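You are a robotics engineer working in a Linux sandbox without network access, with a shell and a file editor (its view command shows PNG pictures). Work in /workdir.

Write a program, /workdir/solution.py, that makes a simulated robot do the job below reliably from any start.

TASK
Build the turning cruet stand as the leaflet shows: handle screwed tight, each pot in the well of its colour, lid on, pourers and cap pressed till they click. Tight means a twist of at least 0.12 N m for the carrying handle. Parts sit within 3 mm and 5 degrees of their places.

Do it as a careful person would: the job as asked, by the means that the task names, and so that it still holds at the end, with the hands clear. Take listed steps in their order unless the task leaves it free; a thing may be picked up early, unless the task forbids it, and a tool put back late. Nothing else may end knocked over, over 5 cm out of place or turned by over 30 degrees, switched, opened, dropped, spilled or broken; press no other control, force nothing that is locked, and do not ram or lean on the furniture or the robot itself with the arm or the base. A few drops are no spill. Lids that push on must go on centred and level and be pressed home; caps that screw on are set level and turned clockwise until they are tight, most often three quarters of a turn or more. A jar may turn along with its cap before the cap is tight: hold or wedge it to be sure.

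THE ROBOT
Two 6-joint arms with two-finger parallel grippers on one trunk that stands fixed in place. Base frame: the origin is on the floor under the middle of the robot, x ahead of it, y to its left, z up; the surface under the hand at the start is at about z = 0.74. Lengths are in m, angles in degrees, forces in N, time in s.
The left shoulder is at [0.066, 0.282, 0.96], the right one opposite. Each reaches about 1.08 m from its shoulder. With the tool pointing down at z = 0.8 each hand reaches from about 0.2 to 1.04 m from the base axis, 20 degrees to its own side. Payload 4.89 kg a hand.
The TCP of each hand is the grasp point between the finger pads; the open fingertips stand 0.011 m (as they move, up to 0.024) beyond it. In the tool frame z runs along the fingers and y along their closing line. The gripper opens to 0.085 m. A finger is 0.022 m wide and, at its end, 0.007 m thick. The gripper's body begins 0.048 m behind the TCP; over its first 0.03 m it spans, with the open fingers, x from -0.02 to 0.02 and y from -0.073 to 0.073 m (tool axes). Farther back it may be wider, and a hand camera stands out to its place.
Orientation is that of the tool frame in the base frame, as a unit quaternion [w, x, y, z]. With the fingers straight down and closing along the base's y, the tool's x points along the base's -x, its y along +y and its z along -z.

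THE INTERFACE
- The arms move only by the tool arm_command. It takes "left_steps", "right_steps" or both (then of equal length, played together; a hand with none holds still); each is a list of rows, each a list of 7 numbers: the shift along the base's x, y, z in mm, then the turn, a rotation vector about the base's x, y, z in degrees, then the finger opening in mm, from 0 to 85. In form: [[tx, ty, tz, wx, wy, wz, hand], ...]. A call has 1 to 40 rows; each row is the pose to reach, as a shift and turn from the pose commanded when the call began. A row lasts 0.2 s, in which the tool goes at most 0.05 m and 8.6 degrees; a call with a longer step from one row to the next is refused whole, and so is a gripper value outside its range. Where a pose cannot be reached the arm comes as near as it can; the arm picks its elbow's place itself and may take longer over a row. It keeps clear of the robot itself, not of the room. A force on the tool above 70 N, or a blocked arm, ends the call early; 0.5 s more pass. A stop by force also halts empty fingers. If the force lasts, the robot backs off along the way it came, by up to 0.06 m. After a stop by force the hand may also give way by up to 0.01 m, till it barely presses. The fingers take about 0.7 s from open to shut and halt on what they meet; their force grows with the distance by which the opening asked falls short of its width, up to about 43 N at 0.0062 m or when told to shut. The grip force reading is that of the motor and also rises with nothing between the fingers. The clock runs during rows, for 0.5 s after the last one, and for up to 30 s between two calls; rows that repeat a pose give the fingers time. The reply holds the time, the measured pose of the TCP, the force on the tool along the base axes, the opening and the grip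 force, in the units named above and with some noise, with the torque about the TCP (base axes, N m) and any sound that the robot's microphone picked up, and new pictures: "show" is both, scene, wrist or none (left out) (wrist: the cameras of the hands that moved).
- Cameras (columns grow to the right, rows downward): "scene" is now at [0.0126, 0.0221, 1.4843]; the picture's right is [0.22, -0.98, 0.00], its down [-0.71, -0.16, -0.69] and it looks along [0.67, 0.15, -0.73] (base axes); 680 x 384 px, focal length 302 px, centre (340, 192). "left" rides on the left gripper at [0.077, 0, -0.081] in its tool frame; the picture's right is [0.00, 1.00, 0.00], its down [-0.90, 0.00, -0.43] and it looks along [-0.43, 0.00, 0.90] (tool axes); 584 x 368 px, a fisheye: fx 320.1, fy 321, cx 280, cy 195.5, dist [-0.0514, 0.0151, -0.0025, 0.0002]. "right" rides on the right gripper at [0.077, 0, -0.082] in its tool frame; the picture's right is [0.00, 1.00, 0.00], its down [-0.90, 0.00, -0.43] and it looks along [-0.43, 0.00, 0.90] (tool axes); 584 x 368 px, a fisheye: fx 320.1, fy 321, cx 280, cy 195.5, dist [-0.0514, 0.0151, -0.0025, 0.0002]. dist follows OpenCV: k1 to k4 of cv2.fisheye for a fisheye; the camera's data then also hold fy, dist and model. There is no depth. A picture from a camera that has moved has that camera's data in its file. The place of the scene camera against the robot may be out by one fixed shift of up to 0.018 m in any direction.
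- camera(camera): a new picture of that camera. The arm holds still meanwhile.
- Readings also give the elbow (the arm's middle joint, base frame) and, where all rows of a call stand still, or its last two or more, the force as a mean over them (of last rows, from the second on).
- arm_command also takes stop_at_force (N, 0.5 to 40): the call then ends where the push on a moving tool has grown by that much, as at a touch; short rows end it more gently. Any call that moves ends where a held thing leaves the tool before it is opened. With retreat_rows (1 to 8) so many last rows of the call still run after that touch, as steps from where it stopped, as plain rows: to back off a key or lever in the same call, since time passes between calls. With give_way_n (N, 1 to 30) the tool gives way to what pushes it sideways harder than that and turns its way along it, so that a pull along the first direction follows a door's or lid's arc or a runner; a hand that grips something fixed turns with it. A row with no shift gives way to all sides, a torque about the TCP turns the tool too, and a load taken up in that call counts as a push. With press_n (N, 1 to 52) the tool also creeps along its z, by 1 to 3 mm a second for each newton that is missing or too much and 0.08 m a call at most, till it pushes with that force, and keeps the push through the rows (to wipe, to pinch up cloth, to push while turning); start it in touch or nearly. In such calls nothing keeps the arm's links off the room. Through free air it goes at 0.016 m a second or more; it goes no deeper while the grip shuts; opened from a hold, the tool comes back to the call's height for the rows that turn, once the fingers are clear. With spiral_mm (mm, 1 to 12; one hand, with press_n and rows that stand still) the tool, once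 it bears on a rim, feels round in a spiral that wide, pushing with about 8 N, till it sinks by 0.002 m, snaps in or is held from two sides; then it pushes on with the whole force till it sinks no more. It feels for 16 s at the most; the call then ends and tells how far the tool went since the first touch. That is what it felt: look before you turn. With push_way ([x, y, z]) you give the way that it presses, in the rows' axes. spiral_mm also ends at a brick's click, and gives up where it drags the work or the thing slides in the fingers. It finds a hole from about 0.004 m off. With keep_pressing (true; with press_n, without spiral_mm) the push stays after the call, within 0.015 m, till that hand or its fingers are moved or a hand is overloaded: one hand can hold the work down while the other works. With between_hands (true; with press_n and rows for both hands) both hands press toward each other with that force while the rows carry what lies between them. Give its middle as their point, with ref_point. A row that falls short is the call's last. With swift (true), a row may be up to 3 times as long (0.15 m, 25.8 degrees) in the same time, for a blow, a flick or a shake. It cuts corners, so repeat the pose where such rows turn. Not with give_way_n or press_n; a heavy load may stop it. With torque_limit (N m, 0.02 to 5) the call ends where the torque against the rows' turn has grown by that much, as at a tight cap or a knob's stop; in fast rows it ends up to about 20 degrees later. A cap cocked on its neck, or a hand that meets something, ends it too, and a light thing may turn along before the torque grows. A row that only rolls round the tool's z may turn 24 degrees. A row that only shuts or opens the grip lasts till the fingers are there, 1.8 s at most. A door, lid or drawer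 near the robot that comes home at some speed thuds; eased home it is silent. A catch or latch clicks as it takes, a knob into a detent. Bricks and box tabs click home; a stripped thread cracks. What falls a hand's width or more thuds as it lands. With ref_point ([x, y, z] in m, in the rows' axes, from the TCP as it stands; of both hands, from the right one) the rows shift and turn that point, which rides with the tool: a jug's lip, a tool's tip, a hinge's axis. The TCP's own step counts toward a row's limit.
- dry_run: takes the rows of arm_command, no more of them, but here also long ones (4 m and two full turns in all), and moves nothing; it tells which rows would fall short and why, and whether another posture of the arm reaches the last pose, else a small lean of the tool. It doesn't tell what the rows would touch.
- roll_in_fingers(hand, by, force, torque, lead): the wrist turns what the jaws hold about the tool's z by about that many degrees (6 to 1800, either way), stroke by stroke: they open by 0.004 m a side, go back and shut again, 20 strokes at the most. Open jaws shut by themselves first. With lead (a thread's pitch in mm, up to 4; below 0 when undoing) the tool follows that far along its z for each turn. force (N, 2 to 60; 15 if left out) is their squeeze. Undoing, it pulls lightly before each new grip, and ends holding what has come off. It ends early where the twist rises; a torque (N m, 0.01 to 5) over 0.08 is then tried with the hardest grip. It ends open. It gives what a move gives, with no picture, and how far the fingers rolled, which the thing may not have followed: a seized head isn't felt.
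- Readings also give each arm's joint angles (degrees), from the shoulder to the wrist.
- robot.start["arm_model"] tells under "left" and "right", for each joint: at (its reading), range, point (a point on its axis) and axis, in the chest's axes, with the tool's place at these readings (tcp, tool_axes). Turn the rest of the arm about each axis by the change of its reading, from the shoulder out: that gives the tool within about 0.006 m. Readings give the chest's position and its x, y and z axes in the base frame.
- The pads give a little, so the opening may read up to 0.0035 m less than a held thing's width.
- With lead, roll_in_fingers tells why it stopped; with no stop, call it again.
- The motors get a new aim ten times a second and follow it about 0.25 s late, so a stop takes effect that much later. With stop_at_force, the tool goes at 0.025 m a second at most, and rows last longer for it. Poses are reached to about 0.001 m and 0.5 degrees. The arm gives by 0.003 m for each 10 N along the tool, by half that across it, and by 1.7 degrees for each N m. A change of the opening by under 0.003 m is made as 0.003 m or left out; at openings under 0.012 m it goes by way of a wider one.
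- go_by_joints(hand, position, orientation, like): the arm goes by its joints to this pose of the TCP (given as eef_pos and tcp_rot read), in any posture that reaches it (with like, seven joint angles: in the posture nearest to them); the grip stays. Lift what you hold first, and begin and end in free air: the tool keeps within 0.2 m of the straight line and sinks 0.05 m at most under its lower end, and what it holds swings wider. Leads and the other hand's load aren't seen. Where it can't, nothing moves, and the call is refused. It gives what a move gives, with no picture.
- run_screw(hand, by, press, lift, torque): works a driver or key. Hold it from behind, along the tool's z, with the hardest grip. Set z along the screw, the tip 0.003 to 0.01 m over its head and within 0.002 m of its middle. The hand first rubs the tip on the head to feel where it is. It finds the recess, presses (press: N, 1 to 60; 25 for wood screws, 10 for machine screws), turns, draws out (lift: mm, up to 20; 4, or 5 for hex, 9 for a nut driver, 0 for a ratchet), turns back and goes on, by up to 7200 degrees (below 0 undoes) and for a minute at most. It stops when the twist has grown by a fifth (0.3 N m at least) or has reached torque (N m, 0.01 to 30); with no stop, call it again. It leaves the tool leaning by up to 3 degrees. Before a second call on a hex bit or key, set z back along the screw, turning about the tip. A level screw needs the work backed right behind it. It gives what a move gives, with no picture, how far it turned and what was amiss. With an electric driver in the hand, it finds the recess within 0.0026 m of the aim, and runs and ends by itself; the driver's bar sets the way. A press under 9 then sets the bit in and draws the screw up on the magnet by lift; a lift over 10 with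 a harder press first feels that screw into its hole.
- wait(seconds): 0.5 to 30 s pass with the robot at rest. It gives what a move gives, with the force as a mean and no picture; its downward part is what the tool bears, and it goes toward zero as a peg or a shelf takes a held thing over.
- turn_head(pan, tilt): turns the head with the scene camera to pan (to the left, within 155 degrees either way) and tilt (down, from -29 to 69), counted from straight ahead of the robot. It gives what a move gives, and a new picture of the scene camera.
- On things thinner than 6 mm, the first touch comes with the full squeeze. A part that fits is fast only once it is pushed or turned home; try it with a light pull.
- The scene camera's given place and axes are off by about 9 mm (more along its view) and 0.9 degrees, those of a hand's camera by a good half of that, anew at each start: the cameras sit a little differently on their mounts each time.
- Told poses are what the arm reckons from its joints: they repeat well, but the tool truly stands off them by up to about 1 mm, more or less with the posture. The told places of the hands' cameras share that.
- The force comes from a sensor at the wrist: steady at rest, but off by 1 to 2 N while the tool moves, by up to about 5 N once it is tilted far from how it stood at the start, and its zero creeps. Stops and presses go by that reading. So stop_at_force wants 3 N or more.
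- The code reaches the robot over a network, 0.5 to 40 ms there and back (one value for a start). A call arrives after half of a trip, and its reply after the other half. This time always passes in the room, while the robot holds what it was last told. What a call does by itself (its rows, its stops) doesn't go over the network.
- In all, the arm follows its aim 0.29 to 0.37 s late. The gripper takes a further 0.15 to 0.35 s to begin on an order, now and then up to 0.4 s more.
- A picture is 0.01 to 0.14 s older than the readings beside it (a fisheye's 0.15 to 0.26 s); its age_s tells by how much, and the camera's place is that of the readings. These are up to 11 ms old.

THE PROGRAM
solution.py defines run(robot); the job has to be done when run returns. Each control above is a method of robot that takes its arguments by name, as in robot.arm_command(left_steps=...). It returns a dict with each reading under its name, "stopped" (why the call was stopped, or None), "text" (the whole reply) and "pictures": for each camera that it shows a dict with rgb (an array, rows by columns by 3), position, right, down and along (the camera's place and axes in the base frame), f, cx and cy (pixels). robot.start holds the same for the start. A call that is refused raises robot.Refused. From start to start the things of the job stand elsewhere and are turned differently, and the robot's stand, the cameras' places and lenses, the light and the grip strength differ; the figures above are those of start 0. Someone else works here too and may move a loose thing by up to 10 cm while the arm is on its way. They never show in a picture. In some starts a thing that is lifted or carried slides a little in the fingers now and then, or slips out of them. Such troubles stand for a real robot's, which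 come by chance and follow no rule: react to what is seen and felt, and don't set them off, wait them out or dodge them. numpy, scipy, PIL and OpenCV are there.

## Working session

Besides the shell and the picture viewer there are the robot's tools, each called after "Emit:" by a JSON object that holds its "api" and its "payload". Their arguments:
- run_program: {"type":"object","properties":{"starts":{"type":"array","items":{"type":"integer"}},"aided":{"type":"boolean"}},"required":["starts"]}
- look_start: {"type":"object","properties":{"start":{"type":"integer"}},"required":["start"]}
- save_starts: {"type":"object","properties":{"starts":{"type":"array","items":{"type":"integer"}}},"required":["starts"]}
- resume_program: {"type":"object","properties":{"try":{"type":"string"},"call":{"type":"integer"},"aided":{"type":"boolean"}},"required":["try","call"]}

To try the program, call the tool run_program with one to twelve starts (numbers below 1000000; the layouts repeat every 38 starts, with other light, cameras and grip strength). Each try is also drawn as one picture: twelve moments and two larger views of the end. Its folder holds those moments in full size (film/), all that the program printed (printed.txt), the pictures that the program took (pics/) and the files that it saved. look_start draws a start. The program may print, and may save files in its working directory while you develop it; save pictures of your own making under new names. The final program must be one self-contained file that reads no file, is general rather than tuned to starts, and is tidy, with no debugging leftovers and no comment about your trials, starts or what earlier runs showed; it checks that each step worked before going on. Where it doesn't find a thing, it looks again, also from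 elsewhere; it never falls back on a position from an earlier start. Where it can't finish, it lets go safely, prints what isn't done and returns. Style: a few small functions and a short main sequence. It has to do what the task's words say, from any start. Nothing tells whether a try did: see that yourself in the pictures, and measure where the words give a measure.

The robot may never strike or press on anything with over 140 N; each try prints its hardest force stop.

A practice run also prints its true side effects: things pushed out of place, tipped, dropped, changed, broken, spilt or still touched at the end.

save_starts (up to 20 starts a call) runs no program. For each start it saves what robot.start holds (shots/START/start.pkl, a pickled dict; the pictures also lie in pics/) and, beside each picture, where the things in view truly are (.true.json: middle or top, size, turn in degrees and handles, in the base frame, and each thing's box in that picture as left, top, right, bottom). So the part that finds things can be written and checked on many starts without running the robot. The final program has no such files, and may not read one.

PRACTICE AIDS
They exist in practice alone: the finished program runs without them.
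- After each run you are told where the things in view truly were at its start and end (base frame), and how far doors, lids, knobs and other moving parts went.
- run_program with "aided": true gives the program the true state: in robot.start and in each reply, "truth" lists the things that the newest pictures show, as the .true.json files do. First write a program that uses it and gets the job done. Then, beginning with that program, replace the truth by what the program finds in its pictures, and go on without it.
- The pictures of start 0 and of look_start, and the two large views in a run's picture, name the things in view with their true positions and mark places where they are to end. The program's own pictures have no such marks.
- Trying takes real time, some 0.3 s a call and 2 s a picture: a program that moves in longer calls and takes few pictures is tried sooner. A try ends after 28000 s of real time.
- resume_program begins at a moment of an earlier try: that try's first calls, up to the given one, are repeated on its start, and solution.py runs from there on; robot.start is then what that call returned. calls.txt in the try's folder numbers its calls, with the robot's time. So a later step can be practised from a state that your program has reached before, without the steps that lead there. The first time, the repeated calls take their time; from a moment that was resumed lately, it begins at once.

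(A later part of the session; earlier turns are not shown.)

```bash
cd /workdir; cat src/d_view.py src/e_arm.py
```

```text
# ---------------------------------------------------------------- pictures and the fit of shapes to them

GAMMA = 2.2
BOARD_LIGHT = np.float32([0.4, 0.8, 1.35])
# Logarithms of red over green, blue over green and brightness, in a picture whose board has BOARD_LIGHT: means, spreads.
COLOURS = {
    'board': ((-0.65, 0.5, -0.25), (0.1, 0.08, 0.4)), 'table': ((-0.05, -0.15, -0.05), (0.06, 0.05, 0.35)),
    'bamboo': ((0.45, -0.85, 0), (0.15, 0.2, 0.7)), 'brown': ((0.55, -0.3, -1.3), (0.2, 0.18, 0.7)),
    'red': ((1.8, -0.15, -1.3), (0.5, 0.3, 0.9)), 'green': ((-1.35, -0.8, 0), (0.25, 0.25, 0.8)),
    'dark': ((-0.14, 0.1, -2.3), (0.1, 0.1, 0.5)), 'steel': ((-0.15, 0, 0.4), (0.16, 0.16, 1)),
    'white': ((-0.08, -0.12, 0.9), (0.08, 0.08, 0.4)), 'cloth': ((0.38, -1.85, 0.7), (0.12, 0.25, 0.5)),
}


def fingertip(gap):
    """How far the fingertips stand beyond the TCP at this opening."""
    return np.sqrt(0.0572 ** 2 - (gap / 2 - 0.0055) ** 2) - 0.033


def finger_boxes(gap):
    """Boxes in the tool frame round the fingers and their links, as (low corner, high corner)."""
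    tip, half = fingertip(gap), gap / 2
    boxes = [([-0.0125, half - 0.001, -0.03], [0.0125, half + 0.009, tip + 0.001]),
             ([-0.009, half, -0.03], [0.009, half + 0.017, tip - 0.002]),
             ([-0.02, half - 0.004, -0.08], [0.02, 0.075, tip - 0.036])]
    return np.array(boxes + [([a[0], -b[1], a[2]], [b[0], -a[1], b[2]]) for a, b in boxes])


def board_light(light, last):
    """The board's colour in a picture or, if that hardly shows it, the one last seen."""
    blueness = np.log((light[..., 2] + 0.004) / (light[..., 0] + 0.004))
    bluest = np.median(light[blueness > np.percentile(blueness, 97) - 0.4], axis=0) + 1e-4
    return bluest if bluest[2] / bluest[0] > 0.6 * last[2] / last[0] else last


class View:
    """One picture of a hand's camera, with the hand's pose and opening at that time."""

    def __init__(self, picture, hand):
        self.hand, self.tool, self.gap = hand, hand.tool, hand.gap
        self.focal, self.centre = np.array([picture['f'], picture['fy']]), np.array([picture['cx'], picture['cy']])
        self.bend = np.array(picture['dist'])
        self.rgb = np.asarray(picture['rgb'])
        self.size = np.array(self.rgb.shape[1::-1])
        self.light = (self.rgb.astype(np.float32) / 255) ** GAMMA
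        self.board_light = hand.board_light = board_light(self.light[::2, ::2], hand.board_light)

    @property
    def camera(self):
        return self.tool @ self.hand.mount

    @cached_property
    def colours(self):
        """For each colour, how likely each pixel is to show it."""
        red, green, blue = cv2.split(np.log(cv2.GaussianBlur(self.light, (0, 0), 0.7) * (BOARD_LIGHT / self.board_light) + 0.03))
        look = np.dstack([red - green, blue - green, green])
        odds = {name: (1 + np.sum(((look - np.float32(mean)) / np.float32(spread)) ** 2, -1) / 6) ** -4.5 / np.prod(spread)
                for name, (mean, spread) in COLOURS.items()}
        rough = cv2.GaussianBlur(np.abs(green - cv2.GaussianBlur(green, (0, 0), 3)), (0, 0), 1.5)
        odds['table'] /= 1 + (rough / 0.05) ** 6
        total = sum(odds.values()) + 0.2
        shares = {name: (value / total).astype(np.float32) for name, value in odds.items()}
        return dict(shares, steel=shares['steel'] + shares['white'], white=shares['white'] + 0.6 * shares['steel'])

    @cached_property
    def grain(self):
        """For each pixel, how sharply the picture changes near it and across which line, as a doubled angle."""
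        level = np.log(cv2.GaussianBlur(self.light, (0, 0), 0.8) + 0.03)
        slope = (cv2.Sobel(level, -1, 1, 0) + 1j * cv2.Sobel(level, -1, 0, 1)) / 8
        doubled = np.sum(slope ** 2, -1) / (np.sum(np.abs(slope) ** 2, -1) + 0.07 ** 2)
        return cv2.GaussianBlur(np.float32(np.dstack([doubled.real, doubled.imag])), (0, 0), 1.2)

    def shares(self, colours, pixels):
        """How likely the pixels are to show the colours, which are given one for each row."""
        shares = np.zeros(pixels.shape[:-1])
        for colour in set(colours):
            shares[colours == colour] = sample(self.colours[colour], pixels[colours == colour])[..., 0]
        return shares

    def pixels(self, points):
        local = apply(inverse(self.camera), points)
        off = np.maximum(np.hypot(local[..., 0], local[..., 1]), 1e-9)
        theta = np.arctan2(off, local[..., 2])
        bent = theta * np.polyval([*self.bend[::-1], 1], theta ** 2)
        return self.centre + self.focal * local[..., :2] * (bent / off)[..., None]

    def rays(self, pixels):
        flat = (np.asarray(pixels, float) - self.centre) / self.focal
        theta = bent = np.maximum(np.linalg.norm(flat, axis=-1), 1e-9)
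        for _ in range(6):
            theta = bent / np.polyval([*self.bend[::-1], 1], theta ** 2)
        local = np.concatenate([flat * (np.sin(theta) / bent)[..., None], np.cos(theta)[..., None]], -1)
        return local @ self.camera[:3, :3].T

    def shows(self, points, others=()):
        """Which points are in the picture, hidden neither by the fingers nor by the other things."""
        pixels, eye = self.pixels(points), self.camera[:3, 3]
        seen = np.all((pixels > 6) & (pixels < self.size - 7), -1)
        seen &= np.linalg.norm(pixels - self.centre, axis=-1) < 310
        rays = points - eye + 1e-12
        faces = (finger_boxes(self.gap) - self.hand.mount[:3, 3])[:, :, None] / (rays @ self.tool[:3, :3])
        seen &= np.all(faces.min(1).max(-1) > np.minimum(faces.max(1).min(-1), 1), axis=0)
        ways = unit(rays)
        for thing in others:
            to_middle = thing.middle - eye
            close = seen & ((ways @ to_middle) ** 2 > to_middle @ to_middle - thing.shape.bound ** 2)
            if close.any():
                seen[close] = thing.shape.hit(apply(inverse(thing.frame), eye), rays[close] @ thing.frame[:3, :3]) > 0.99
        return seen


def sample(image, pixels):
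    count = pixels.size // 2
    grid = np.resize(np.float32(pixels), (count // 256 + 1, 256, 2))
    values = cv2.remap(image, grid, None, cv2.INTER_LINEAR, borderMode=cv2.BORDER_REPLICATE)
    return values.reshape(grid.size // 2, -1)[:count].reshape(*pixels.shape[:-1], image[0, 0].size)


def contrast(change):
    grey = change.mean(-1, keepdims=True)
    return 60 * np.sqrt(0.5 * grey[..., 0] ** 2 + np.sum((change - grey) ** 2, -1))


def model_edges(view, thing, others):
    """The thing's edge points that the picture shows: their places, pixels, directions across the edge in the picture,
    how far their pixels move that way as they shift, their colours, and which of them are outlines."""
    points, tangent, normal, colours, outline = thing.shape.contour(apply(inverse(thing.frame), view.camera[:3, 3]))
    points, tangent, normal = apply(thing.frame, points), tangent @ thing.frame[:3, :3].T, normal @ thing.frame[:3, :3].T
    pixels = view.pixels(points)
    rates = (view.pixels(points[:, None] + 1e-5 * np.eye(3)) - pixels[:, None]) / 1e-5
    across = unit(np.einsum('ni,nij->nj', tangent, rates))[:, ::-1] * [1, -1]
    across[np.einsum('ni,nij,nj->n', normal, rates, across) < 0] *= -1
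    seen = view.shows(points, others)
    return [column[seen] for column in (points, pixels, across, np.einsum('nij,nj->ni', rates, across), colours, outline)]


def find_edges(view, thing, reach, others=()):
    """Matches the thing's edges to the picture's, within about reach pixels; from afar, to where its colours end.

    Returns the edge points, how their pixels move across the edge as they shift, the pixel misses, weights and colours.
    """
    points, pixels, across, rates, colours, outline = model_edges(view, thing, others)
    if not len(points):
        return points, points, np.zeros(0), np.zeros(0), colours
    by_colour, along = reach > 4, across[:, ::-1] * [1, -1]
    steps = np.arange(-np.ceil(2 * reach) - 2, np.ceil(2 * reach) + 2.1, 0.5)
    line = pixels[:, None] + steps[:, None] * across[:, None]
    if by_colour:
        share = view.shares(colours, line)
        strength = np.maximum(15 * (share[:, :-3] - share[:, 3:]), 0)
    else:
        light = sum(sample(view.light, line + k * along[:, None]) for k in (-1.2, 0, 1.2)) / 3
        if thing.kind == 'board':
            light = np.maximum(light[..., [2, 2, 2]] - 1.2 * light[..., :1], 0)
        level = cv2.blur(light, (11, 1)) ** 0.6 + 0.02
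        strength = contrast((light[:, 3:] - light[:, :-3]) / level[:, 1:-2])
    left, mid, right, offsets = strength[:, :-2], strength[:, 1:-1], strength[:, 2:], steps[1:-4] + 0.75
    merit = np.where((mid >= left) & (mid > right), np.sqrt(mid) * np.exp(-0.5 * (offsets / reach) ** 2), 0)
    pick = np.arange(len(points)), merit.argmax(1)
    miss = offsets[pick[1]] + 0.25 * (right - left)[pick] / np.maximum((2 * mid - left - right)[pick], 1e-6)
    weight = np.clip((mid[pick] - 1.5) / 6, 0, 1) * (merit[pick] > 0) * np.where(outline, 1, 0 if by_colour else 0.5)
    return points, rates, np.where(weight > 0, miss, 0), weight, colours


def motion_rows(anchor, points, rates):
    """How the pixels move as the points shift along the anchor's axes and turn about them."""
    return np.c_[rates @ anchor[:3, :3], np.cross(points - anchor[:3, 3], rates) @ anchor[:3, :3]]


def stiffness(slack):
    return 5 / (np.array(slack) * np.repeat([MM, np.radians(1)], 3)) ** 2


def fit(views, thing, slack, others=(), anchor=None, reaches=(5, 4, 3, 2, 1.5, 1.2, 1.2)):
    """Moves the thing until its edges lie on the pictures' edges.

    slack tells how far it may be expected to move along and about the anchor's axes, in mm and degrees.
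    """
    anchor = pose(thing.middle) if anchor is None else anchor
    local, moved = inverse(anchor) @ thing.frame, np.zeros(6)
    for reach in reaches:
        normal, pull = np.diag(stiffness(slack)), -stiffness(slack) * moved
        for view in views:
            points, rates, miss, weight, _ = find_edges(view, thing, reach, others)
            rows = motion_rows(shifted(anchor, anchor[:3, :3] @ moved[:3]), points, rates)
            weighted = rows.T * (weight / (1 + (miss / (0.4 * reach)) ** 2))
            normal, pull = normal + weighted @ rows, pull + weighted @ miss
        moved += np.linalg.solve(normal, pull)
        thing.frame = anchor @ nudge(moved) @ local
    return thing


def calibrate(views, slacks, reaches):
    """Fits the cameras' mounts on their hands together with the things, which are given with their slacks."""
    things, hands = list(slacks), list(dict.fromkeys(view.hand for view in views))
    prior = np.concatenate([stiffness(slack) for slack in (*slacks.values(), *[(9, 9, 9, 0.5, 0.5, 0.5)] * len(hands))])
    moved = np.zeros(len(prior))
    for reach in reaches:
        normal, pull = np.diag(prior), -prior * moved
        for view, (i, thing) in itertools.product(views, enumerate(things)):
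            others = [other for other in things if other is not thing and other.kind != 'board']
            points, rates, miss, weight, _ = find_edges(view, thing, reach, others)
            rows = np.c_[motion_rows(pose(thing.middle), points, rates), -motion_rows(view.camera, points, rates)]
            weighted = rows.T * (weight / (1 + (miss / (0.4 * reach)) ** 2))
            columns = np.r_[6 * i + np.arange(6), 6 * (len(things) + hands.index(view.hand)) + np.arange(6)]
            normal[np.ix_(columns, columns)] += weighted @ rows
            pull[columns] += weighted @ miss
        steps = np.linalg.solve(normal, pull)
        moved += steps
        for thing, step in zip(things, steps.reshape(-1, 6)):
            thing.frame = pose(thing.middle) @ nudge(step) @ pose(-thing.middle) @ thing.frame
        for hand, step in zip(hands, steps.reshape(-1, 6)[len(things):]):
            hand.mount = hand.mount @ nudge(step)


# ---------------------------------------------------------------- the arms

UPPER_ARM, FOREARM, FULL_STRETCH, WIDE_OPEN = 0.425, 0.392, 0.810, 0.085
UNDERSIDE = np.array([np.cos(dip) * heading(bearing) - np.sin(dip) * Z
                      for dip, step in ((0, 30), (0.6, 36), (1.15, 60)) for bearing in range(0, 360, step)])


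class Trouble(Exception):
    """A step went wrong."""


def tool_axes(angles):
    return turn(Z, angles[0]) @ Rotation.from_euler('YXZ', angles[1:], degrees=True).as_matrix() @ DOWN


def facing(place, bearing):
    """The tool pose with the fingers straight down and the camera looking along the bearing."""
    return pose(place, turn(Z, bearing) @ DOWN)


def backed(tool, by):
    return shifted(tool, -by * tool[:3, 2])


def box_points(low, high, spacing):
    """Points on the faces of a box."""
    lines = [np.linspace(a, b, int(np.ceil((b - a) / spacing)) + 1) for a, b in zip(low, high)]
    points = np.stack(np.meshgrid(*lines), -1).reshape(-1, 3)
    return points[np.any((points == low) | (points == high), 1)]


@lru_cache
def gripper_points(*gaps):
    """Points on the gripper and its camera, in the tool frame, with the fingers at each of the openings."""
    boxes = [([-0.024, -0.045, -0.105], [0.024, 0.045, -0.046], 0.016), ([-0.04, -0.04, -0.2], [0.04, 0.04, -0.1], 0.027),
             ([0.05, -0.022, -0.125], [0.105, 0.022, -0.072], 0.016), ([-0.058, -0.022, -0.12], [-0.03, 0.022, -0.079], 0.016)]
    for gap, side in itertools.product(gaps, (1, -1)):
        tip, half = fingertip(gap), gap / 2
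        for x, y, z, spacing in ((0.011, (half, half + 0.007), (tip - 0.008, tip), 0.004),
                                 (0.011, (half, half + 0.014), (tip - 0.036, tip - 0.007), 0.008),
                                 (0.02, (half, max(half + 0.032, 0.05)), (-0.095, tip - 0.04), 0.016)):
            boxes.append(([-x, min(np.multiply(y, side)), z[0]], [x, max(np.multiply(y, side)), z[1]], spacing))
    return np.concatenate([box_points(*box) for box in boxes])


class Hand:
    """One arm with its gripper and camera, and the load that it holds (a Thing posed in the tool frame) by a width."""

    def __init__(self, robot, name):
        self.robot, self.name, self.side = robot, name, 1 if name == 'left' else -1
        self.shoulder = np.array([0.06, 0.42 * self.side, 0.96])
        self.home = facing([0.42, 0.36 if name == 'left' else -0.45, 1.12], 0)
        self.read(robot.start)
        self.aim, self.opening, self.load, self.width, self.clicked = self.tool, WIDE_OPEN, None, 0, False
        picture = robot.start['pictures'][name]
        axes = Rotation.from_matrix(np.transpose([picture['right'], picture['down'], picture['along']])).as_matrix()
        self.mount, self.board_light = inverse(self.tool) @ pose(picture['position'], axes), np.ones(3, np.float32)

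    def read(self, reply):
        turned = Rotation.from_quat(np.roll(reply[self.name + '_tcp_rot'], -1))
        self.tool = pose(reply[self.name + '_eef_pos'], turned.as_matrix())
        self.gap, self.reply = reply[self.name + '_finger_gap'], reply

    def carried(self, tool=None):
        """The load as it lies in the room."""
        return Thing(self.load.kind, (self.tool if tool is None else tool) @ self.load.frame)

    def posture(self, tool):
        """The angles (swivel, pitch, lean, roll) that bring the tool there, and the three wrist joints' places."""
        last = tool[:3, 3] - 0.242 * tool[:3, 2]
        x, y = (last - self.shoulder)[:2]
        swivel = np.degrees(np.arctan2(y, x) + self.side * np.arcsin(min(0.134 / np.hypot(x, y), 1)))
        ahead = heading(swivel)
        aside = np.array([-ahead[1], ahead[0], 0])
        local = np.array([ahead, aside, Z]) @ tool[:3, :3] @ DOWN
        pitch = np.arctan2(local[0, 2], local[2, 2])
        middle = last - 0.1 * (np.cos(pitch) * ahead - np.sin(pitch) * Z)
        rest = np.degrees([pitch, -np.arcsin(np.clip(local[1, 2], -1, 1)), np.arctan2(local[1, 0], local[1, 1])])
        return np.array([swivel, *rest]), np.array([middle + 0.134 * self.side * aside, middle, last])

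    def stretch(self, tool):
        return np.linalg.norm(self.posture(tool)[1][0] - self.shoulder)

    def strain(self, tool):
        """How awkward the pose is for the arm; infinite where it can't be reached."""
        (_, pitch, lean, roll), wrist = self.posture(tool)
        stretch = np.linalg.norm(wrist[0] - self.shoulder)
        if stretch > FULL_STRETCH - 0.002 or abs(roll) > 165 or abs(lean) > 65 or wrist[:, 0].min() < 0.2:
            return np.inf
        return 0.02 * abs(roll) + 0.1 * abs(lean) + 400 * max(stretch - 0.785, 0) + 300 * max(0.26 - wrist[:, 0].min(), 0)

    def arm_points(self, tool):
        """Points on the wrist and the forearm."""
        wrist = self.posture(tool)[1]
        span = wrist[0] - self.shoulder
        along = min((span @ span + UPPER_ARM ** 2 - FOREARM ** 2) / (2 * np.linalg.norm(span)), UPPER_ARM)
        elbow = self.shoulder + along * unit(span) + np.sqrt(UPPER_ARM ** 2 - along ** 2) * unit(Z - span * span[2] / (span @ span))
        centres = np.r_[np.linspace(wrist[0], elbow, 6), [wrist[:2].mean(0)], wrist[1:]]
        return (centres[:, None] + 0.065 * UNDERSIDE).reshape(-1, 3)

    def within_reach(self, tool):
        """The pose, drawn toward the shoulder if it's too far away."""
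        while (excess := self.stretch(tool) - FULL_STRETCH) > 0:
            tool = shifted(tool, (excess + MM) * unit((self.shoulder - tool[:3, 3]) * [1, 1, 0]))
        return tool

    def line(self, start, goal, step=0.04):
        """Poses along a straight way, on which the wrist never winds past its limits."""
        first, last = self.posture(start)[0], self.posture(goal)[0]
        shift, change = goal[:3, 3] - start[:3, 3], last - first
        count = int(max(np.linalg.norm(shift) / step, (abs(change[0] + change[3]) + np.abs(change[1:3]).sum()) / 7.5)) + 1
        while True:
            way = [start] + [self.within_reach(pose(start[:3, 3] + t * shift, tool_axes(first + t * change)))
                             for t in np.linspace(0, 1, count + 1)[1:]]
            if all(turned_between(a, b) < 8 and distance(a, b) < 0.048 for a, b in zip(way, way[1:])):
                return way[1:]
            count += 1

    def rows(self, way):
        turns = Rotation.from_matrix([tool[:3, :3] @ self.aim[:3, :3].T for tool in way]).as_rotvec(degrees=True)
        for last, this in zip(turns, turns[1:]):
            this -= 360 * unit(this) * (np.linalg.norm(this - last) > 180)
        rows = np.c_[[(tool - self.aim)[:3, 3] / MM for tool in way], turns, [self.opening / MM] * len(way)]
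        return {self.name + '_steps': rows.tolist()}

    def can_reach(self, *goals):
        """Whether the robot itself finds that the arm gets to each of the goals in turn."""
        way = [tool for start, goal in zip((self.aim, *goals), goals) for tool in self.line(start, goal)[::-4][::-1]]
        return 'fall short' not in self.robot.dry_run(**self.rows(way[:40]))['text']

    def follow(self, way, **options):
        """Goes through the poses; returns why the arm stopped early, if it did."""
        for part in (way[i:i + 40] for i in range(0, len(way), 40)):
            self.read(self.robot.arm_command(**self.rows(part), **options))
            self.clicked |= any(sound in self.reply['text'] for sound in ('snap', 'click'))
            self.aim = self.tool if self.reply['stopped'] or 'press_n' in options else part[-1]
            if self.load and self.gap < self.width - 0.006:
                self.load = None
                raise Trouble('a part slipped out of the fingers')
            if self.reply['stopped']:
                return self.reply['stopped']

    def move(self, *goals, step=0.04):
        """Goes to each goal in turn and comes to rest; where the arm has given way, it makes that good."""
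        for allowed in (0.0015, 0.004):
            way = [self.aim]
            for goal in goals:
                way += self.line(way[-1], goal, step) + [self.within_reach(goal)]
            if stopped := self.follow(way[1:] + way[-1:]):
                raise Trouble(f'the {self.name} arm was stopped: {stopped}')
            if distance(self.tool, self.aim) < allowed and turned_between(self.tool, self.aim) < 800 * allowed:
                return
            self.aim, goals = self.tool, goals[-1:]
        raise Trouble(f'the {self.name} arm fell short')

    def feel(self, start, shift, force, step):
        """Goes to the start and slowly on by the shift, until it touches something; returns how much of that was left."""
        goal = shifted(start, shift)
        if not self.follow(self.line(self.aim, start, 0.005) + [start] + self.line(start, goal, step) + [goal], stop_at_force=force):
            return 0
        left = (goal - self.tool)[:3, 3] @ unit(shift)
        self.aim = shifted(goal, -left * unit(shift))
        return left

    def set_fingers(self, opening):
        self.opening = opening
        self.follow([self.aim] * 2)

    def look(self):
        return View(self.robot.camera(camera=self.name)['pictures'][self.name], self)
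```

```bash
cd /workdir; cat src/g_plan.py; cat dev/trace.py dev/logwrap.py dev/mk.sh dev/dets.sh dev/det1.py dev/ed.py
```

```text
# ---------------------------------------------------------------- planning grasps and ways

FINE = 0.002
FLOOR_PLAN = np.dstack(np.meshgrid(np.arange(0.1, 1.3, FINE), np.arange(-0.9, 1, FINE), [0], indexing='ij'))
MARGINS, CRAMP = (0, 1, 2, 4, 7, 11), (np.inf, 60, 30, 15, 6, 2, 0)
APPROACH = 0.045
Grasp = namedtuple('Grasp', 'hand tool opening width tilt')


class Room:
    """How high things stand on and round the bench, in maps where they are widened by each of the MARGINS (in cells)."""

    def __init__(self, scene, *but):
        self.hands = scene.hands
        heights = np.float32(np.maximum(scene.ground(FLOOR_PLAN), scene.backdrop(FLOOR_PLAN)))
        heights[self.cells(scene.cloth)] = TABLE + 0.025
        for thing in scene.things(*but):
            (x0, x1), (y0, y1) = self.cells(thing.middle + np.outer([-1, 1], [thing.shape.bound] * 3))
            eye = thing.middle + 10 * Z + 1e-4
            rays = FLOOR_PLAN[x0:x1, y0:y1].reshape(-1, 3) + thing.middle[2] * Z - eye
            tops = eye[2] + rays[:, 2] * thing.shape.hit(apply(inverse(thing.frame), eye), rays @ thing.frame[:3, :3])
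            heights[x0:x1, y0:y1] = np.maximum(heights[x0:x1, y0:y1], tops.reshape(x1 - x0, y1 - y0))
        self.maps = np.dstack([cv2.dilate(heights, cv2.getStructuringElement(cv2.MORPH_ELLIPSE, (2 * m + 1,) * 2)) for m in MARGINS])

    @staticmethod
    def cells(points):
        return tuple(np.clip(np.rint((points - FLOOR_PLAN[0, 0])[:, :2] / FINE).astype(int), 0, np.array(FLOOR_PLAN.shape[:2]) - 1).T)

    def cramp(self, hand, tool, points, headroom=0.001):
        """A cost that grows as the arm, or the points that ride on the tool, come near anything; infinite if they touch."""
        points = np.r_[apply(tool, points), hand.arm_points(tool)]
        parked = next(other.home[:3, 3] for other in self.hands if other is not hand)
        if np.any((np.hypot(*(points - parked)[:, :2].T) < 0.11) & (points[:, 2] > parked[2] - 0.04)):
            return np.inf
        return CRAMP[np.all(points[:, 2:] - headroom > self.maps[self.cells(points)], 0).sum()]


def cheapest(options, surcharge):
    """Yields (cost, option) pairs in the order of their whole costs; surcharges are worked out only as needed."""
    heap = [(cost, i, False, option) for i, (cost, option) in enumerate(options) if cost < np.inf]
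    heapq.heapify(heap)
    while heap:
        cost, i, whole, option = heapq.heappop(heap)
        if whole:
            yield cost, option
        elif (extra := surcharge(option)) < np.inf:
            heapq.heappush(heap, (cost + extra, i, True, option))


def slant_cost(slant):
    """The cost of a tool that slants so many degrees from the plumb line."""
    return 0.12 * slant + 0.6 * max(slant - 40, 0) if slant < 68 else np.inf


def approach_cost(room, hand, tool, opening, width):
    """The strain and the cramp at the pose, where the fingers shut or open, and on the straight way to it."""
    cost = hand.strain(tool)
    if cost < np.inf:
        cramp = room.cramp(hand, tool, gripper_points(opening, width))
        if cramp < np.inf:
            cramp = max(cramp, *(room.cramp(hand, backed(tool, by), gripper_points(opening)) for by in (0.02, APPROACH)))
        cost += cramp + hand.strain(backed(tool, APPROACH))
    return cost


def aligned(axes, load, place, axis=Z):
    """The tool pose, with about these axes, that brings the load's underside to the place and its axis along this one."""
    axes = swing(axes @ load.axis, axis) @ axes
    return pose(place - axes @ load.frame[:3, 3], axes)


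def bearing_of(direction):
    return np.degrees(np.arctan2(direction[1], direction[0]))


@lru_cache
def grips(kind):
    """The ways to hold a part, as (cost, angle between the tool and the part's axis, width, tool pose in the part's frame)."""
    shape, hold, found = SHAPES[kind], HOLDS[kind], []
    tip, wall = fingertip(hold.width), np.outer(np.linspace(hold.low, hold.high, 40), Z)
    for lean, depth, aside in itertools.product(range(-170, 181, 10), (1, 0.55, 0), (0, -0.005, 0.005)):
        axes = turn(Y, lean) @ DOWN
        tool = pose(hold.height * Z + axes @ [aside, 0, depth * hold.bite - tip], axes)
        x, _, z = apply(inverse(tool), wall).T
        contact = np.mean((np.abs(x) < 0.01) & (z < tip - MM)) * (hold.high - hold.low)
        x, y, z = apply(inverse(tool), shape.skin).T
        in_the_way = (np.abs(x) < 0.012) & ((z < -0.045) | (np.abs(y) > hold.width / 2 + MM) & (z < tip + MM))
        if contact > 0.004 and not in_the_way.any() and (lean or not aside):
            found.append((12 * (1 - depth) + 8 * bool(aside) + 2000 * max(0.009 - contact, 0), abs(lean), hold.width, tool))
    if kind in ('holder', 'pourer'):
        for axes, aside in itertools.product((turn(X, 90), turn(X, -90)), (0, -0.004, 0.004)):
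            end_to_end = pose(shape.middle + axes @ [aside, 0, 0.005 - fingertip(shape.height)], axes)
            found.append((25 + 6 * bool(aside), 90, shape.height, end_to_end))
    return found


def fitters(scene, place=None):
    """The hands that reach all of the stand, or would if it stood at this place; one of them has to bring the turntable."""
    place = scene.parts['foot'].middle if place is None else place
    hands = [hand for hand in scene.hands
             if hand.stretch(facing([*(place[:2] + 0.06 * unit((place - hand.shoulder)[:2])), 0.93], 0)) < FULL_STRETCH - 0.005]
    turntable = facing(scene.parts['turntable'].middle + 0.07 * Z, 0)
    return hands if any(hand.stretch(turntable) < FULL_STRETCH - 0.005 for hand in hands) else []


def free_spots(scene, name, near, lying):
    """Places well apart from each other where the part can be put down and taken up again, as (cost, place)."""
    shape = SHAPES[kind_of(name)]
    size = shape.bound if lying else shape.radius
    spots = apply(scene.board.frame, list(itertools.product(np.arange(-0.32, 0.16, 0.02), np.arange(-0.34, 0.35, 0.02), [0])))
    inside = scene.inside_board(spots)
    spots[:, 2] = scene.ground(spots)
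    clutter = np.concatenate([thing.skin for thing in scene.things(name)] + [scene.cloth])
    free = cKDTree(clutter[:, :2]).query(spots[:, :2])[0] - size
    costs = 400 * np.maximum(0.07 - free, 0) + 20 * np.linalg.norm(spots - near, axis=1) + 30 * (inside < 0)
    usable = (free > 0.015) & (np.abs(inside) > size + 0.008) & (scene.backdrop(spots, size + 0.06) == 0) & (spots[:, 0] > 0.42)
    if name != 'foot':
        usable &= np.linalg.norm((spots - scene.parts['foot'].middle)[:, :2], axis=1) > 0.17
    found = []
    for i in sorted(np.flatnonzero(usable), key=lambda i: costs[i]):
        if len(found) < 16 and all(np.linalg.norm(spots[i] - place) > 0.05 for _, place in found):
            if any(hand.stretch(facing(spots[i] + 0.12 * Z, 0)) < 0.785 for hand in fitters(scene, spots[i] if name == 'foot' else None)):
                found.append((costs[i], spots[i]))
    return found


def placings(scene, room, hand, load, width, tilt, spots):
    """Yields ways to put the load down at this tilt, best first, as (cost, tool pose).

    A lying load must be left so that a hand can take it with the slant that it needs to stand it up.
    """
    options = []
    for bearing in range(0, 360, 30):
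        axes = turn(Z, bearing) @ DOWN
        axis = turn(Z, bearing_of(axes @ load.axis)) @ turn(Y, tilt) @ Z
        tool = aligned(axes, load, np.zeros(3), axis)
        lying = Thing(load.kind, tool @ load.frame)
        tool = shifted(tool, -np.r_[lying.middle[:2], lying.skin[:, 2].min()])
        options += [(cost, shifted(tool, spot)) for cost, spot in spots]

    def surcharge(tool):
        cost, left = approach_cost(room, hand, tool, width + 0.016, width), Thing(load.kind, tool @ load.frame)
        if tilt and cost < np.inf:
            again = backed(pose(left.middle, turn(Z, bearing_of(left.axis)) @ turn(Y, 45) @ DOWN), 0.025)
            cost += min(approach_cost(room, taker, again, 0.06, 0.04) for taker in scene.hands)
        return cost

    return cheapest(options, surcharge)


def grasps(scene, name, to_seat):
    """Yields grasps, best first: ones that bring the part straight to its seat (their tilt is None) if that's wanted,
    else ones with which it can be put down at a better place, standing or lying."""
    part, room, options, best_placing = scene.parts[name], Room(scene, name), [], {}
    tilts = (0, LYING[part.kind]) if part.kind in LYING else (0,)
    spots = {tilt: free_spots(scene, name, part.middle, bool(tilt)) for tilt in tilts}
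    axes, direct = turn(Z, bearing_of(part.axis)) @ turn(Y, part.tilt), fitters(scene) * to_seat
    spins = [pose(part.frame[:3, 3], axes @ turn(Z, spin)) for spin in range(0, 360, 15)]
    for (grip_cost, lean, width, grip), frame, hand in itertools.product(grips(part.kind), spins, scene.hands):
        tool = frame @ grip
        slant, crooked, camera_below = np.degrees(np.arccos(np.clip(-tool[2, 2], -1, 1))), abs(tool[2, 1]), max(-tool[2, 0], 0)
        if slant < 68 and crooked < 0.6:
            cost = grip_cost + slant_cost(slant) + 50 * crooked + 12 * camera_below
            aims = [(tilt, slant_cost(abs(lean - tilt)) + (110 if tilt else 40)) for tilt in tilts]
            aims += [(None, 0)] * (lean == 0 and hand in direct)
            options += [(cost + aim_cost + extra, (Grasp(hand, tool, width + spare, width, tilt), grip))
                        for tilt, aim_cost in aims for spare, extra in ((0.016, 0), (0.008, 12))]

    def surcharge(option):
        (hand, tool, opening, width, tilt), grip = option
        cost, key = approach_cost(room, hand, tool, opening, width), (hand, tilt, grip.tobytes())
        if tilt is None or cost == np.inf:
            return cost
        if key not in best_placing:
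            load = Thing(part.kind, inverse(grip))
            best_placing[key] = next(placings(scene, room, hand, load, width, tilt, spots[tilt]), [np.inf])[0]
        return cost + best_placing[key]

    return (grasp for _, (grasp, _) in cheapest(options, surcharge))


def seatings(scene, hand, name):
    """Yields tool poses that hold the load on its seat, best first; on the turntable, the camera rides outside."""
    room, place = Room(scene, SEATS[name].host), scene.seat(name)
    inward, options = (scene.parts['foot'].middle - place) * [1, 1, 0], []
    for bearing in range(0, 360, 15):
        askew = angle(heading(bearing), inward) * (np.linalg.norm(inward) > 0.02)
        options.append((0.3 * askew, aligned(turn(Z, bearing) @ DOWN, hand.load, place)))
    return (tool for _, tool in cheapest(options, lambda tool: approach_cost(room, hand, tool, hand.width + 0.012, hand.width)))


def way_over(scene, hand, goal):
    """The stops of a way that goes up, across no higher than it must, and down to the goal."""
    room, points = Room(scene), gripper_points(round(hand.gap, 3), round(hand.gap if hand.load else hand.opening, 3))
    points = np.r_[points, hand.load.skin[::3]] if hand.load else points
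    detour = facing(scene.board.middle - 0.1 * X, 0)
    for allowed, via in ((15, []), (15, [detour]), (60, [])):
        for level in np.arange(max(hand.aim[2, 3], goal[2, 3]), 1.25, 0.015):
            stops = [hand.within_reach(shifted(tool, (level - tool[2, 3]) * Z)) for tool in (hand.aim, *via, goal)]
            tools = itertools.chain(stops, *(hand.line(a, b, 0.015) for a, b in zip(stops, stops[1:])))
            if all(room.cramp(hand, tool, points, 0.018) < allowed for tool in tools):
                return [*stops, goal]
    raise Trouble(f'there is no free way for the {hand.name} hand')


# ---- development trace
def _mm(x): return np.round(np.array(x)*1000,1).tolist()
_LAST={}
def _t(h): return f"[{len(h.robot.log)-1} t{max(x.reply['time_s'] for x in _LAST.get('hands',[h])):.0f}]"
def _true(view,thing):
    ts=[t for t in getattr(view,'truth',None) or [] if _NAME.get(t['name'])==thing.kind]
    if not ts: return ''
    t=min(ts,key=lambda t:np.linalg.norm(thing.middle-t['centre']))
    return f" err{_mm(thing.middle-t['centre'])}/{thing.tilt-t['tilt']:.0f}"
_NAME={'iron foot':'foot','bearing ring':'ring','bamboo turntable':'turntable','soy sauce cruet':'soy','vinegar cruet':'vinegar','chilli pot':'pot','chilli pot lid':'lid','toothpick holder':'holder','carrying handle':'handle','steel pourer':'pourer','toothpick cap':'cap'}
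def _look(self):
    d=self.robot.camera(camera=self.name); v=View(d['pictures'][self.name],self); v.truth=d.get('truth'); v.k=len(self.robot.log)-1; return v
Hand.look=_look
def _wrap(owner,name,after):
    f=getattr(owner,name) if owner else globals()[name]
    def g(*a,**k):
        r=f(*a,**k); after(r,*a,**k); return r
    if owner: setattr(owner,name,g)
    else: globals()[name]=g
_OUT=open('trace.txt','w',buffering=1)
def _p(*a): print(*a,file=_OUT)
def _stock(r,S,V):
    _LAST['hands']=S.hands
    _p('stock',' '.join(f"{n}:{_mm(p.middle)}/{p.tilt:.0f}"+next((e for e in (_true(v,p) for v in V) if e),'') for n,p in S.parts.items()),'missing',[n for n in PARTS if n not in S.parts])
_wrap(Scene,'take_stock',_stock); _wrap(Scene,'locate_loose',_stock)
def _track(r,S,V,n):
    if len(V)==1: _p('  track',n,V[0].k,r,'%.0f %.2f'%agreement(V,S.parts[n],S.in_sight(n)),_mm(S.parts[n].middle),_true(V[0],S.parts[n]))
_wrap(Scene,'track',_track)
_wrap(Scene,'search',lambda r,S,V,n: len(V)==1 and _p('  search',n,V[0].k,r,r and (_mm(S.parts[n].middle),round(S.parts[n].tilt),_true(V[0],S.parts[n]))))
_ll=Scene.locate_load
def _load(S,v,h):
    b=h.load; _ll(S,v,h); _p('  load',v.k,'%.0f %.2f'%agreement([v],h.carried(),S.things()),'moved',_mm(h.load.middle-b.middle),'%.1f'%angle(h.load.axis,b.axis),_true(v,h.carried()))
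Scene.locate_load=_load
_wrap(None,'best_grasp',lambda g,S,n,to: _p(_t(S.hands[0]),'grasp',n,g and f"{g.hand.name} slant {angle(g.tool[:3,2],-Z):.0f} lean {angle(g.tool[:3,2],-S.parts[n].axis):.0f} open {_mm(g.opening)} w {_mm(g.width)} tilt {g.tilt}"))
_wrap(Hand,'feel',lambda r,h,*a: _p('  feel',len(h.robot.log)-1,'left',_mm(r),'err',_mm((h.tool-h.aim)[:3,3]),'F',h.reply[h.name+'_force']))
_wrap(Hand,'set_fingers',lambda r,h,o: o==0 and _p('  shut gap',_mm(h.gap),'err',_mm((h.tool-h.aim)[:3,3]),'F',h.reply[h.name+'_force']))
def _follow(r,h,way,**k):
    x=[l for l in h.reply['text'].split('\n') if 'heard' in l or 'short' in l]
    if x or 'press_n' in k or (r and 'stop_at_force' not in k): _p('  call',len(h.robot.log)-1,k,r,x,_mm(h.tool[:3,3]),h.reply[h.name+'_force'])
_wrap(Hand,'follow',_follow)
_wrap(None,'screw_tight',lambda r,h: _p('  screwed',_mm(h.tool[:3,3]),[l for l in h.reply['text'].split('\n') if not l.startswith(('left','right','chest','head'))]))
_wrap(Hand,'can_reach',lambda r,h,*g: r or _p('  unreachable',h.robot.log[-1][2]['text'][:200]))
_ti=Trouble.__init__
def _tinit(s,*a): _ti(s,*a); _p('!! TROUBLE',*a)
Trouble.__init__=_tinit
_FITS=[]
def _keep(what,V,t,others):
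    _FITS.append(dict(what=what,ks=[v.k for v in V],mounts={v.hand.name:v.hand.mount for v in V},kind=t.kind,frame=t.frame.copy(),others=[(o.kind,o.frame.copy()) for o in others]))
_wrap(Scene,'track',lambda r,S,V,n: _keep('track',V,S.parts[n],S.in_sight(n)))
_wrap(Scene,'search',lambda r,S,V,n: r and _keep('search',V,S.parts[n],S.in_sight(n)))
_wrap(Scene,'locate_load',lambda r,S,v,h: _keep('load',[v],h.carried(),S.things()))
_wrap(Scene,'take_stock',lambda r,S,V: _FITS.append(dict(what='scene',ks=[],board=S.board.frame,leaflet=S.leaflet.frame,cloth=S.cloth)))
_run0=run
def run(robot):
    import pickle
    try: _run0(robot)
    finally: pickle.dump(_FITS,open('fits.pkl','wb'))


# ---- development logging
import pickle, time as _time
class _Log:
    def __init__(s, robot):
        s._r=robot; s.start=robot.start; s.Refused=robot.Refused; s.log=[('start',{},s._pack(robot.start))]
    def _pack(s,d):
        d=dict(d)
        if d.get('pictures'): d['pictures']={k:dict(p,rgb=cv2.imencode('.png',np.asarray(p['rgb']))[1]) for k,p in d['pictures'].items()}
        return d
    def __getattr__(s,name):
        def call(**kw):
            try: d=getattr(s._r,name)(**kw)
            except s.Refused as e: s.log.append((name,kw,{'refused':str(e)})); raise
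            s.log.append((name,kw,s._pack(d))); return d
        return call
_run=run
def run(robot):
    r=_Log(robot); t=_time.process_time()
    try: _run(r)
    finally:
        pickle.dump(r.log,open('log.pkl','wb')); print('calls',len(r.log)-1,'cpu',round(_time.process_time()-t))
#!/bin/sh
# mk.sh extra files...  -> solution.py
cd /workdir; cat src/[a-z]_*.py "$@" > solution.py
bash det.sh > /tmp/det.out; cat /tmp/det.out | sed 's/ | /\n/g' | awk '/^start/{printf "\n%s %s %s:",$1,$2,$3} /!!!|NONE/{printf " [%s]",$0}'
from vis import *
import time
def survey_offline(run):
    V,H=views_of(run); V=V[:9]
    S=Scene(list(H.values()),rough_board(V[0])); S.take_stock(V[1:])
    return V,H,S
if __name__=='__main__':
  for run in sys.argv[1:] or RUNS:
    t0=time.time(); V,H,S=survey_offline(run); T=truths(V); o=[]
    for n in PARTS:
        f=S.parts.get(n)
        if f is None: o.append(f'{n}: NONE'); continue
        x=min((x for k,x in T.items() if k.startswith(kind_of(n))),key=lambda x:np.linalg.norm(f.middle-x['centre']))
        e=np.linalg.norm(f.middle-x['centre'])*1000; dt=angle(f.axis,Z)-x['tilt']
        o.append(f"{n[:4]} {e:.1f}/{dt:.0f} {agreement(views_of_place(V[1:],f.middle),f,S.things(n))[1]:.2f}"+('!!!' if e>3 or abs(dt)>8 else ''))
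    print(run[4:],f'{time.time()-t0:.0f}s',len(S.cloth),' | '.join(o),flush=True)
def sub(f,a,b):
    f='/workdir/'+f; s=open(f).read(); assert s.count(a)==1,(f,a,s.count(a)); open(f,'w').write(s.replace(a,b))
```

```bash
cd /workdir/dev; time bash dets.sh; echo; cat vis.py; cat fits.py; cat replay.py; cat det.sh
```

```text
start39 24s 2056:
start40 20s 2007:
start41 25s 2039:
start44 27s 1975:
start46 27s 1959:
start47 26s 2007:
start48 27s 1927:
start50 27s 1949:
start51 24s 1985:
start53 23s 1966:
start54 24s 1942:
start55 27s 1882:
import sys,pickle,glob,json
sys.path.insert(0,'/workdir/dev')
for f in sorted(glob.glob('/workdir/src/[a-z]_*.py')): exec(compile(open(f).read(),f,'exec'))
from lg import *
np.set_printoptions(suppress=True,precision=3,linewidth=160)
NAME={'iron foot':'foot','bearing ring':'ring','bamboo turntable':'turntable','soy sauce cruet':'soy','vinegar cruet':'vinegar','chilli pot':'pot','chilli pot lid':'lid','toothpick holder':'holder','carrying handle':'handle','steel pourer':'pourer','toothpick cap':'cap'}
M0=pose([0.077,0,-0.0815],Rotation.from_euler('ZYX',[90,0,-25.5],degrees=True).as_matrix())
def campose(p):
    return pose(p['position'],Rotation.from_matrix(np.array([p['right'],p['down'],p['along']]).T).as_matrix())
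def draw(view,items,sc=2,rgb=None):
    i=cv2.resize((view.rgb if rgb is None else rgb)[:,:,::-1].copy(),None,fx=sc,fy=sc,interpolation=cv2.INTER_CUBIC)
    for t in items:
        P,T,N,C_,O=t.shape.contour(apply(inverse(t.frame),view.camera[:3,3])); P=apply(t.frame,P)
        if not len(P): continue
        s=view.shows(P,[x for x in items if x is not t and x.kind!='board'])
        for (u,v),o in zip((view.pixels(P[s])+0.5)*sc-0.5,O[s]):
            u,v=int(round(u)),int(round(v))
            i[max(v,0):v+1+(sc>2),max(u,0):u+1+(sc>2)]=(0,255,255) if o else (255,0,255)
    return cv2.rotate(i,cv2.ROTATE_180)
def unpack(d):
    d=dict(d)
    if d.get('pictures'): d['pictures']={k:dict(p,rgb=cv2.imdecode(p['rgb'],1)) for k,p in d['pictures'].items()}
    return d
class Replay:
    """Plays back a logged try."""
    class Refused(Exception): pass
    class End(BaseException): pass
    def __init__(s,run):
        s.log=load(run); s.start=unpack(s.log[0][2]); s.k=0
    def __getattr__(s,name):
        def call(**kw):
            s.k+=1
            if s.k>=len(s.log) or s.log[s.k][0]!=name: raise s.End(s.k)
            d=s.log[s.k][2]
            if 'refused' in d: raise s.Refused(d['refused'])
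            return unpack(d)
        return call
def views_of(run):
    """All hand views of a logged try: (call index, hand name, View, truth); and the hands."""
    r=Replay(run); H={n:Hand(r,n) for n in('left','right')}; out=[]
    for k,(name,kw,d) in enumerate(r.log[1:],1):
        if 'left_eef_pos' in d:
            for h in H.values(): h.read(d)
        if name=='camera' and kw['camera'] in H:
            h=H[kw['camera']]; v=View(unpack(d)['pictures'][h.name],h); v.k,v.name,v.truth=k,h.name,d.get('truth'); out.append(v)
    return out,H
def truths(V):
    T={}
    for v in V:
        for t in v.truth or []:
            n=NAME.get(t['name'],t['name'])
            if n=='pourer' and n in T and np.linalg.norm(np.array(T[n]['centre'])-t['centre'])>.02: n='pourer2'
            T[n]=t
    return T
def dmount(h): return np.r_[(h.mount[:3,3]-M0[:3,3])*1000,Rotation.from_matrix(h.mount[:3,:3]@M0[:3,:3].T).as_rotvec(degrees=True)].round(2)
RUNS=sorted(x.split('/')[-1] for x in glob.glob('/workdir/runs/013_*'))
from vis import *
class Try:
    def __init__(s,run):
        s.run=run; V,s.H=views_of(run); s.V={v.k:v for v in V}; s.fits=pickle.load(open(f'/workdir/runs/{run}/fits.pkl','rb'))
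        s.meta=next(f for f in s.fits if f['what']=='scene'); s.fits=[f for f in s.fits if f['what']!='scene']
    def get(s,f):
        for n,m in f['mounts'].items(): s.H[n].mount=m
        return [s.V[k] for k in f['ks']],Thing(f['kind'],f['frame']),[Thing(*o) for o in f['others']]
    def at(s,k,kind=None): return [f for f in s.fits if f['ks']==[k] and kind in (None,f['kind'])][-1]
    def scene(s,others=()):
        S=Scene(list(s.H.values()),Thing('board',s.meta['board'])); S.leaflet.frame=s.meta['leaflet']; S.cloth=s.meta['cloth']
        S.parts={f'{o.kind} {i+5}':o for i,o in enumerate(others) if o.kind!='socket'}; return S
def crop(v,t,others=(),sc=3,half=75,plain=False,rgb=None):
    c=v.pixels(t.middle); c=np.clip(c,half,v.size-half).astype(int); i=draw(v,[] if plain else [t],sc,rgb); i=cv2.rotate(i,cv2.ROTATE_180)
    return cv2.rotate(i[(c[1]-half)*sc:(c[1]+half)*sc,(c[0]-half)*sc:(c[0]+half)*sc],cv2.ROTATE_180)
if __name__=='__main__':
    T=Try(sys.argv[1]); ims=[]
    for a in sys.argv[2:]:
        k,*kind=a.split(':'); V,t,o=T.get(T.at(int(k),*kind)); v=V[0]; g=np.uint8(255*np.clip(v.light/np.percentile(v.light,99),0,1)**(1/2.2))
        sh=v.colours[t.shape.colour]; ims+=[crop(v,t,plain=True,sc=2,half=100,rgb=g),crop(v,t,sc=2,half=100,rgb=g),crop(v,t,plain=True,sc=2,half=100,rgb=np.uint8(np.dstack([np.clip(sh,0,1)*255]*3)))]
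    montage(ims,3 if len(ims)<=9 else 6,'/tmp/m.png')
"""replay.py run [upto]: plays the current sources against a logged try (in its folder)."""
import sys,os
from vis import *
run_=sys.argv[1]; r=Replay(run_); upto=int(sys.argv[2]) if len(sys.argv)>2 else 10**6
r._all=r.log[:upto]
class R(Replay):
    def __init__(s): s.all=r._all; s.start=r.start; s.log=s.all[:1]
    def __getattr__(s,name):
        def call(**kw):
            k=len(s.log)
            if k>=len(s.all) or s.all[k][0]!=name: raise Replay.End(k)
            s.log.append(s.all[k]); d=s.all[k][2]
            if 'refused' in d: raise s.Refused(d['refused'])
            return unpack(d)
        return call
os.makedirs('/tmp/replay',exist_ok=True); os.chdir('/tmp/replay'); exec(open('/workdir/dev/trace.py').read())
try: run(R())
except Replay.End as e: print('ended at',e)
export OMP_NUM_THREADS=1; (python det1.py 013_start{39,40,41,44,46,47} > /tmp/o1 &  python det1.py 013_start{48,50,51,53,54,55} > /tmp/o2; wait); cat /tmp/o1 /tmp/o2
real	2m33.187s
user	5m0.118s
sys	0m0.805s
```

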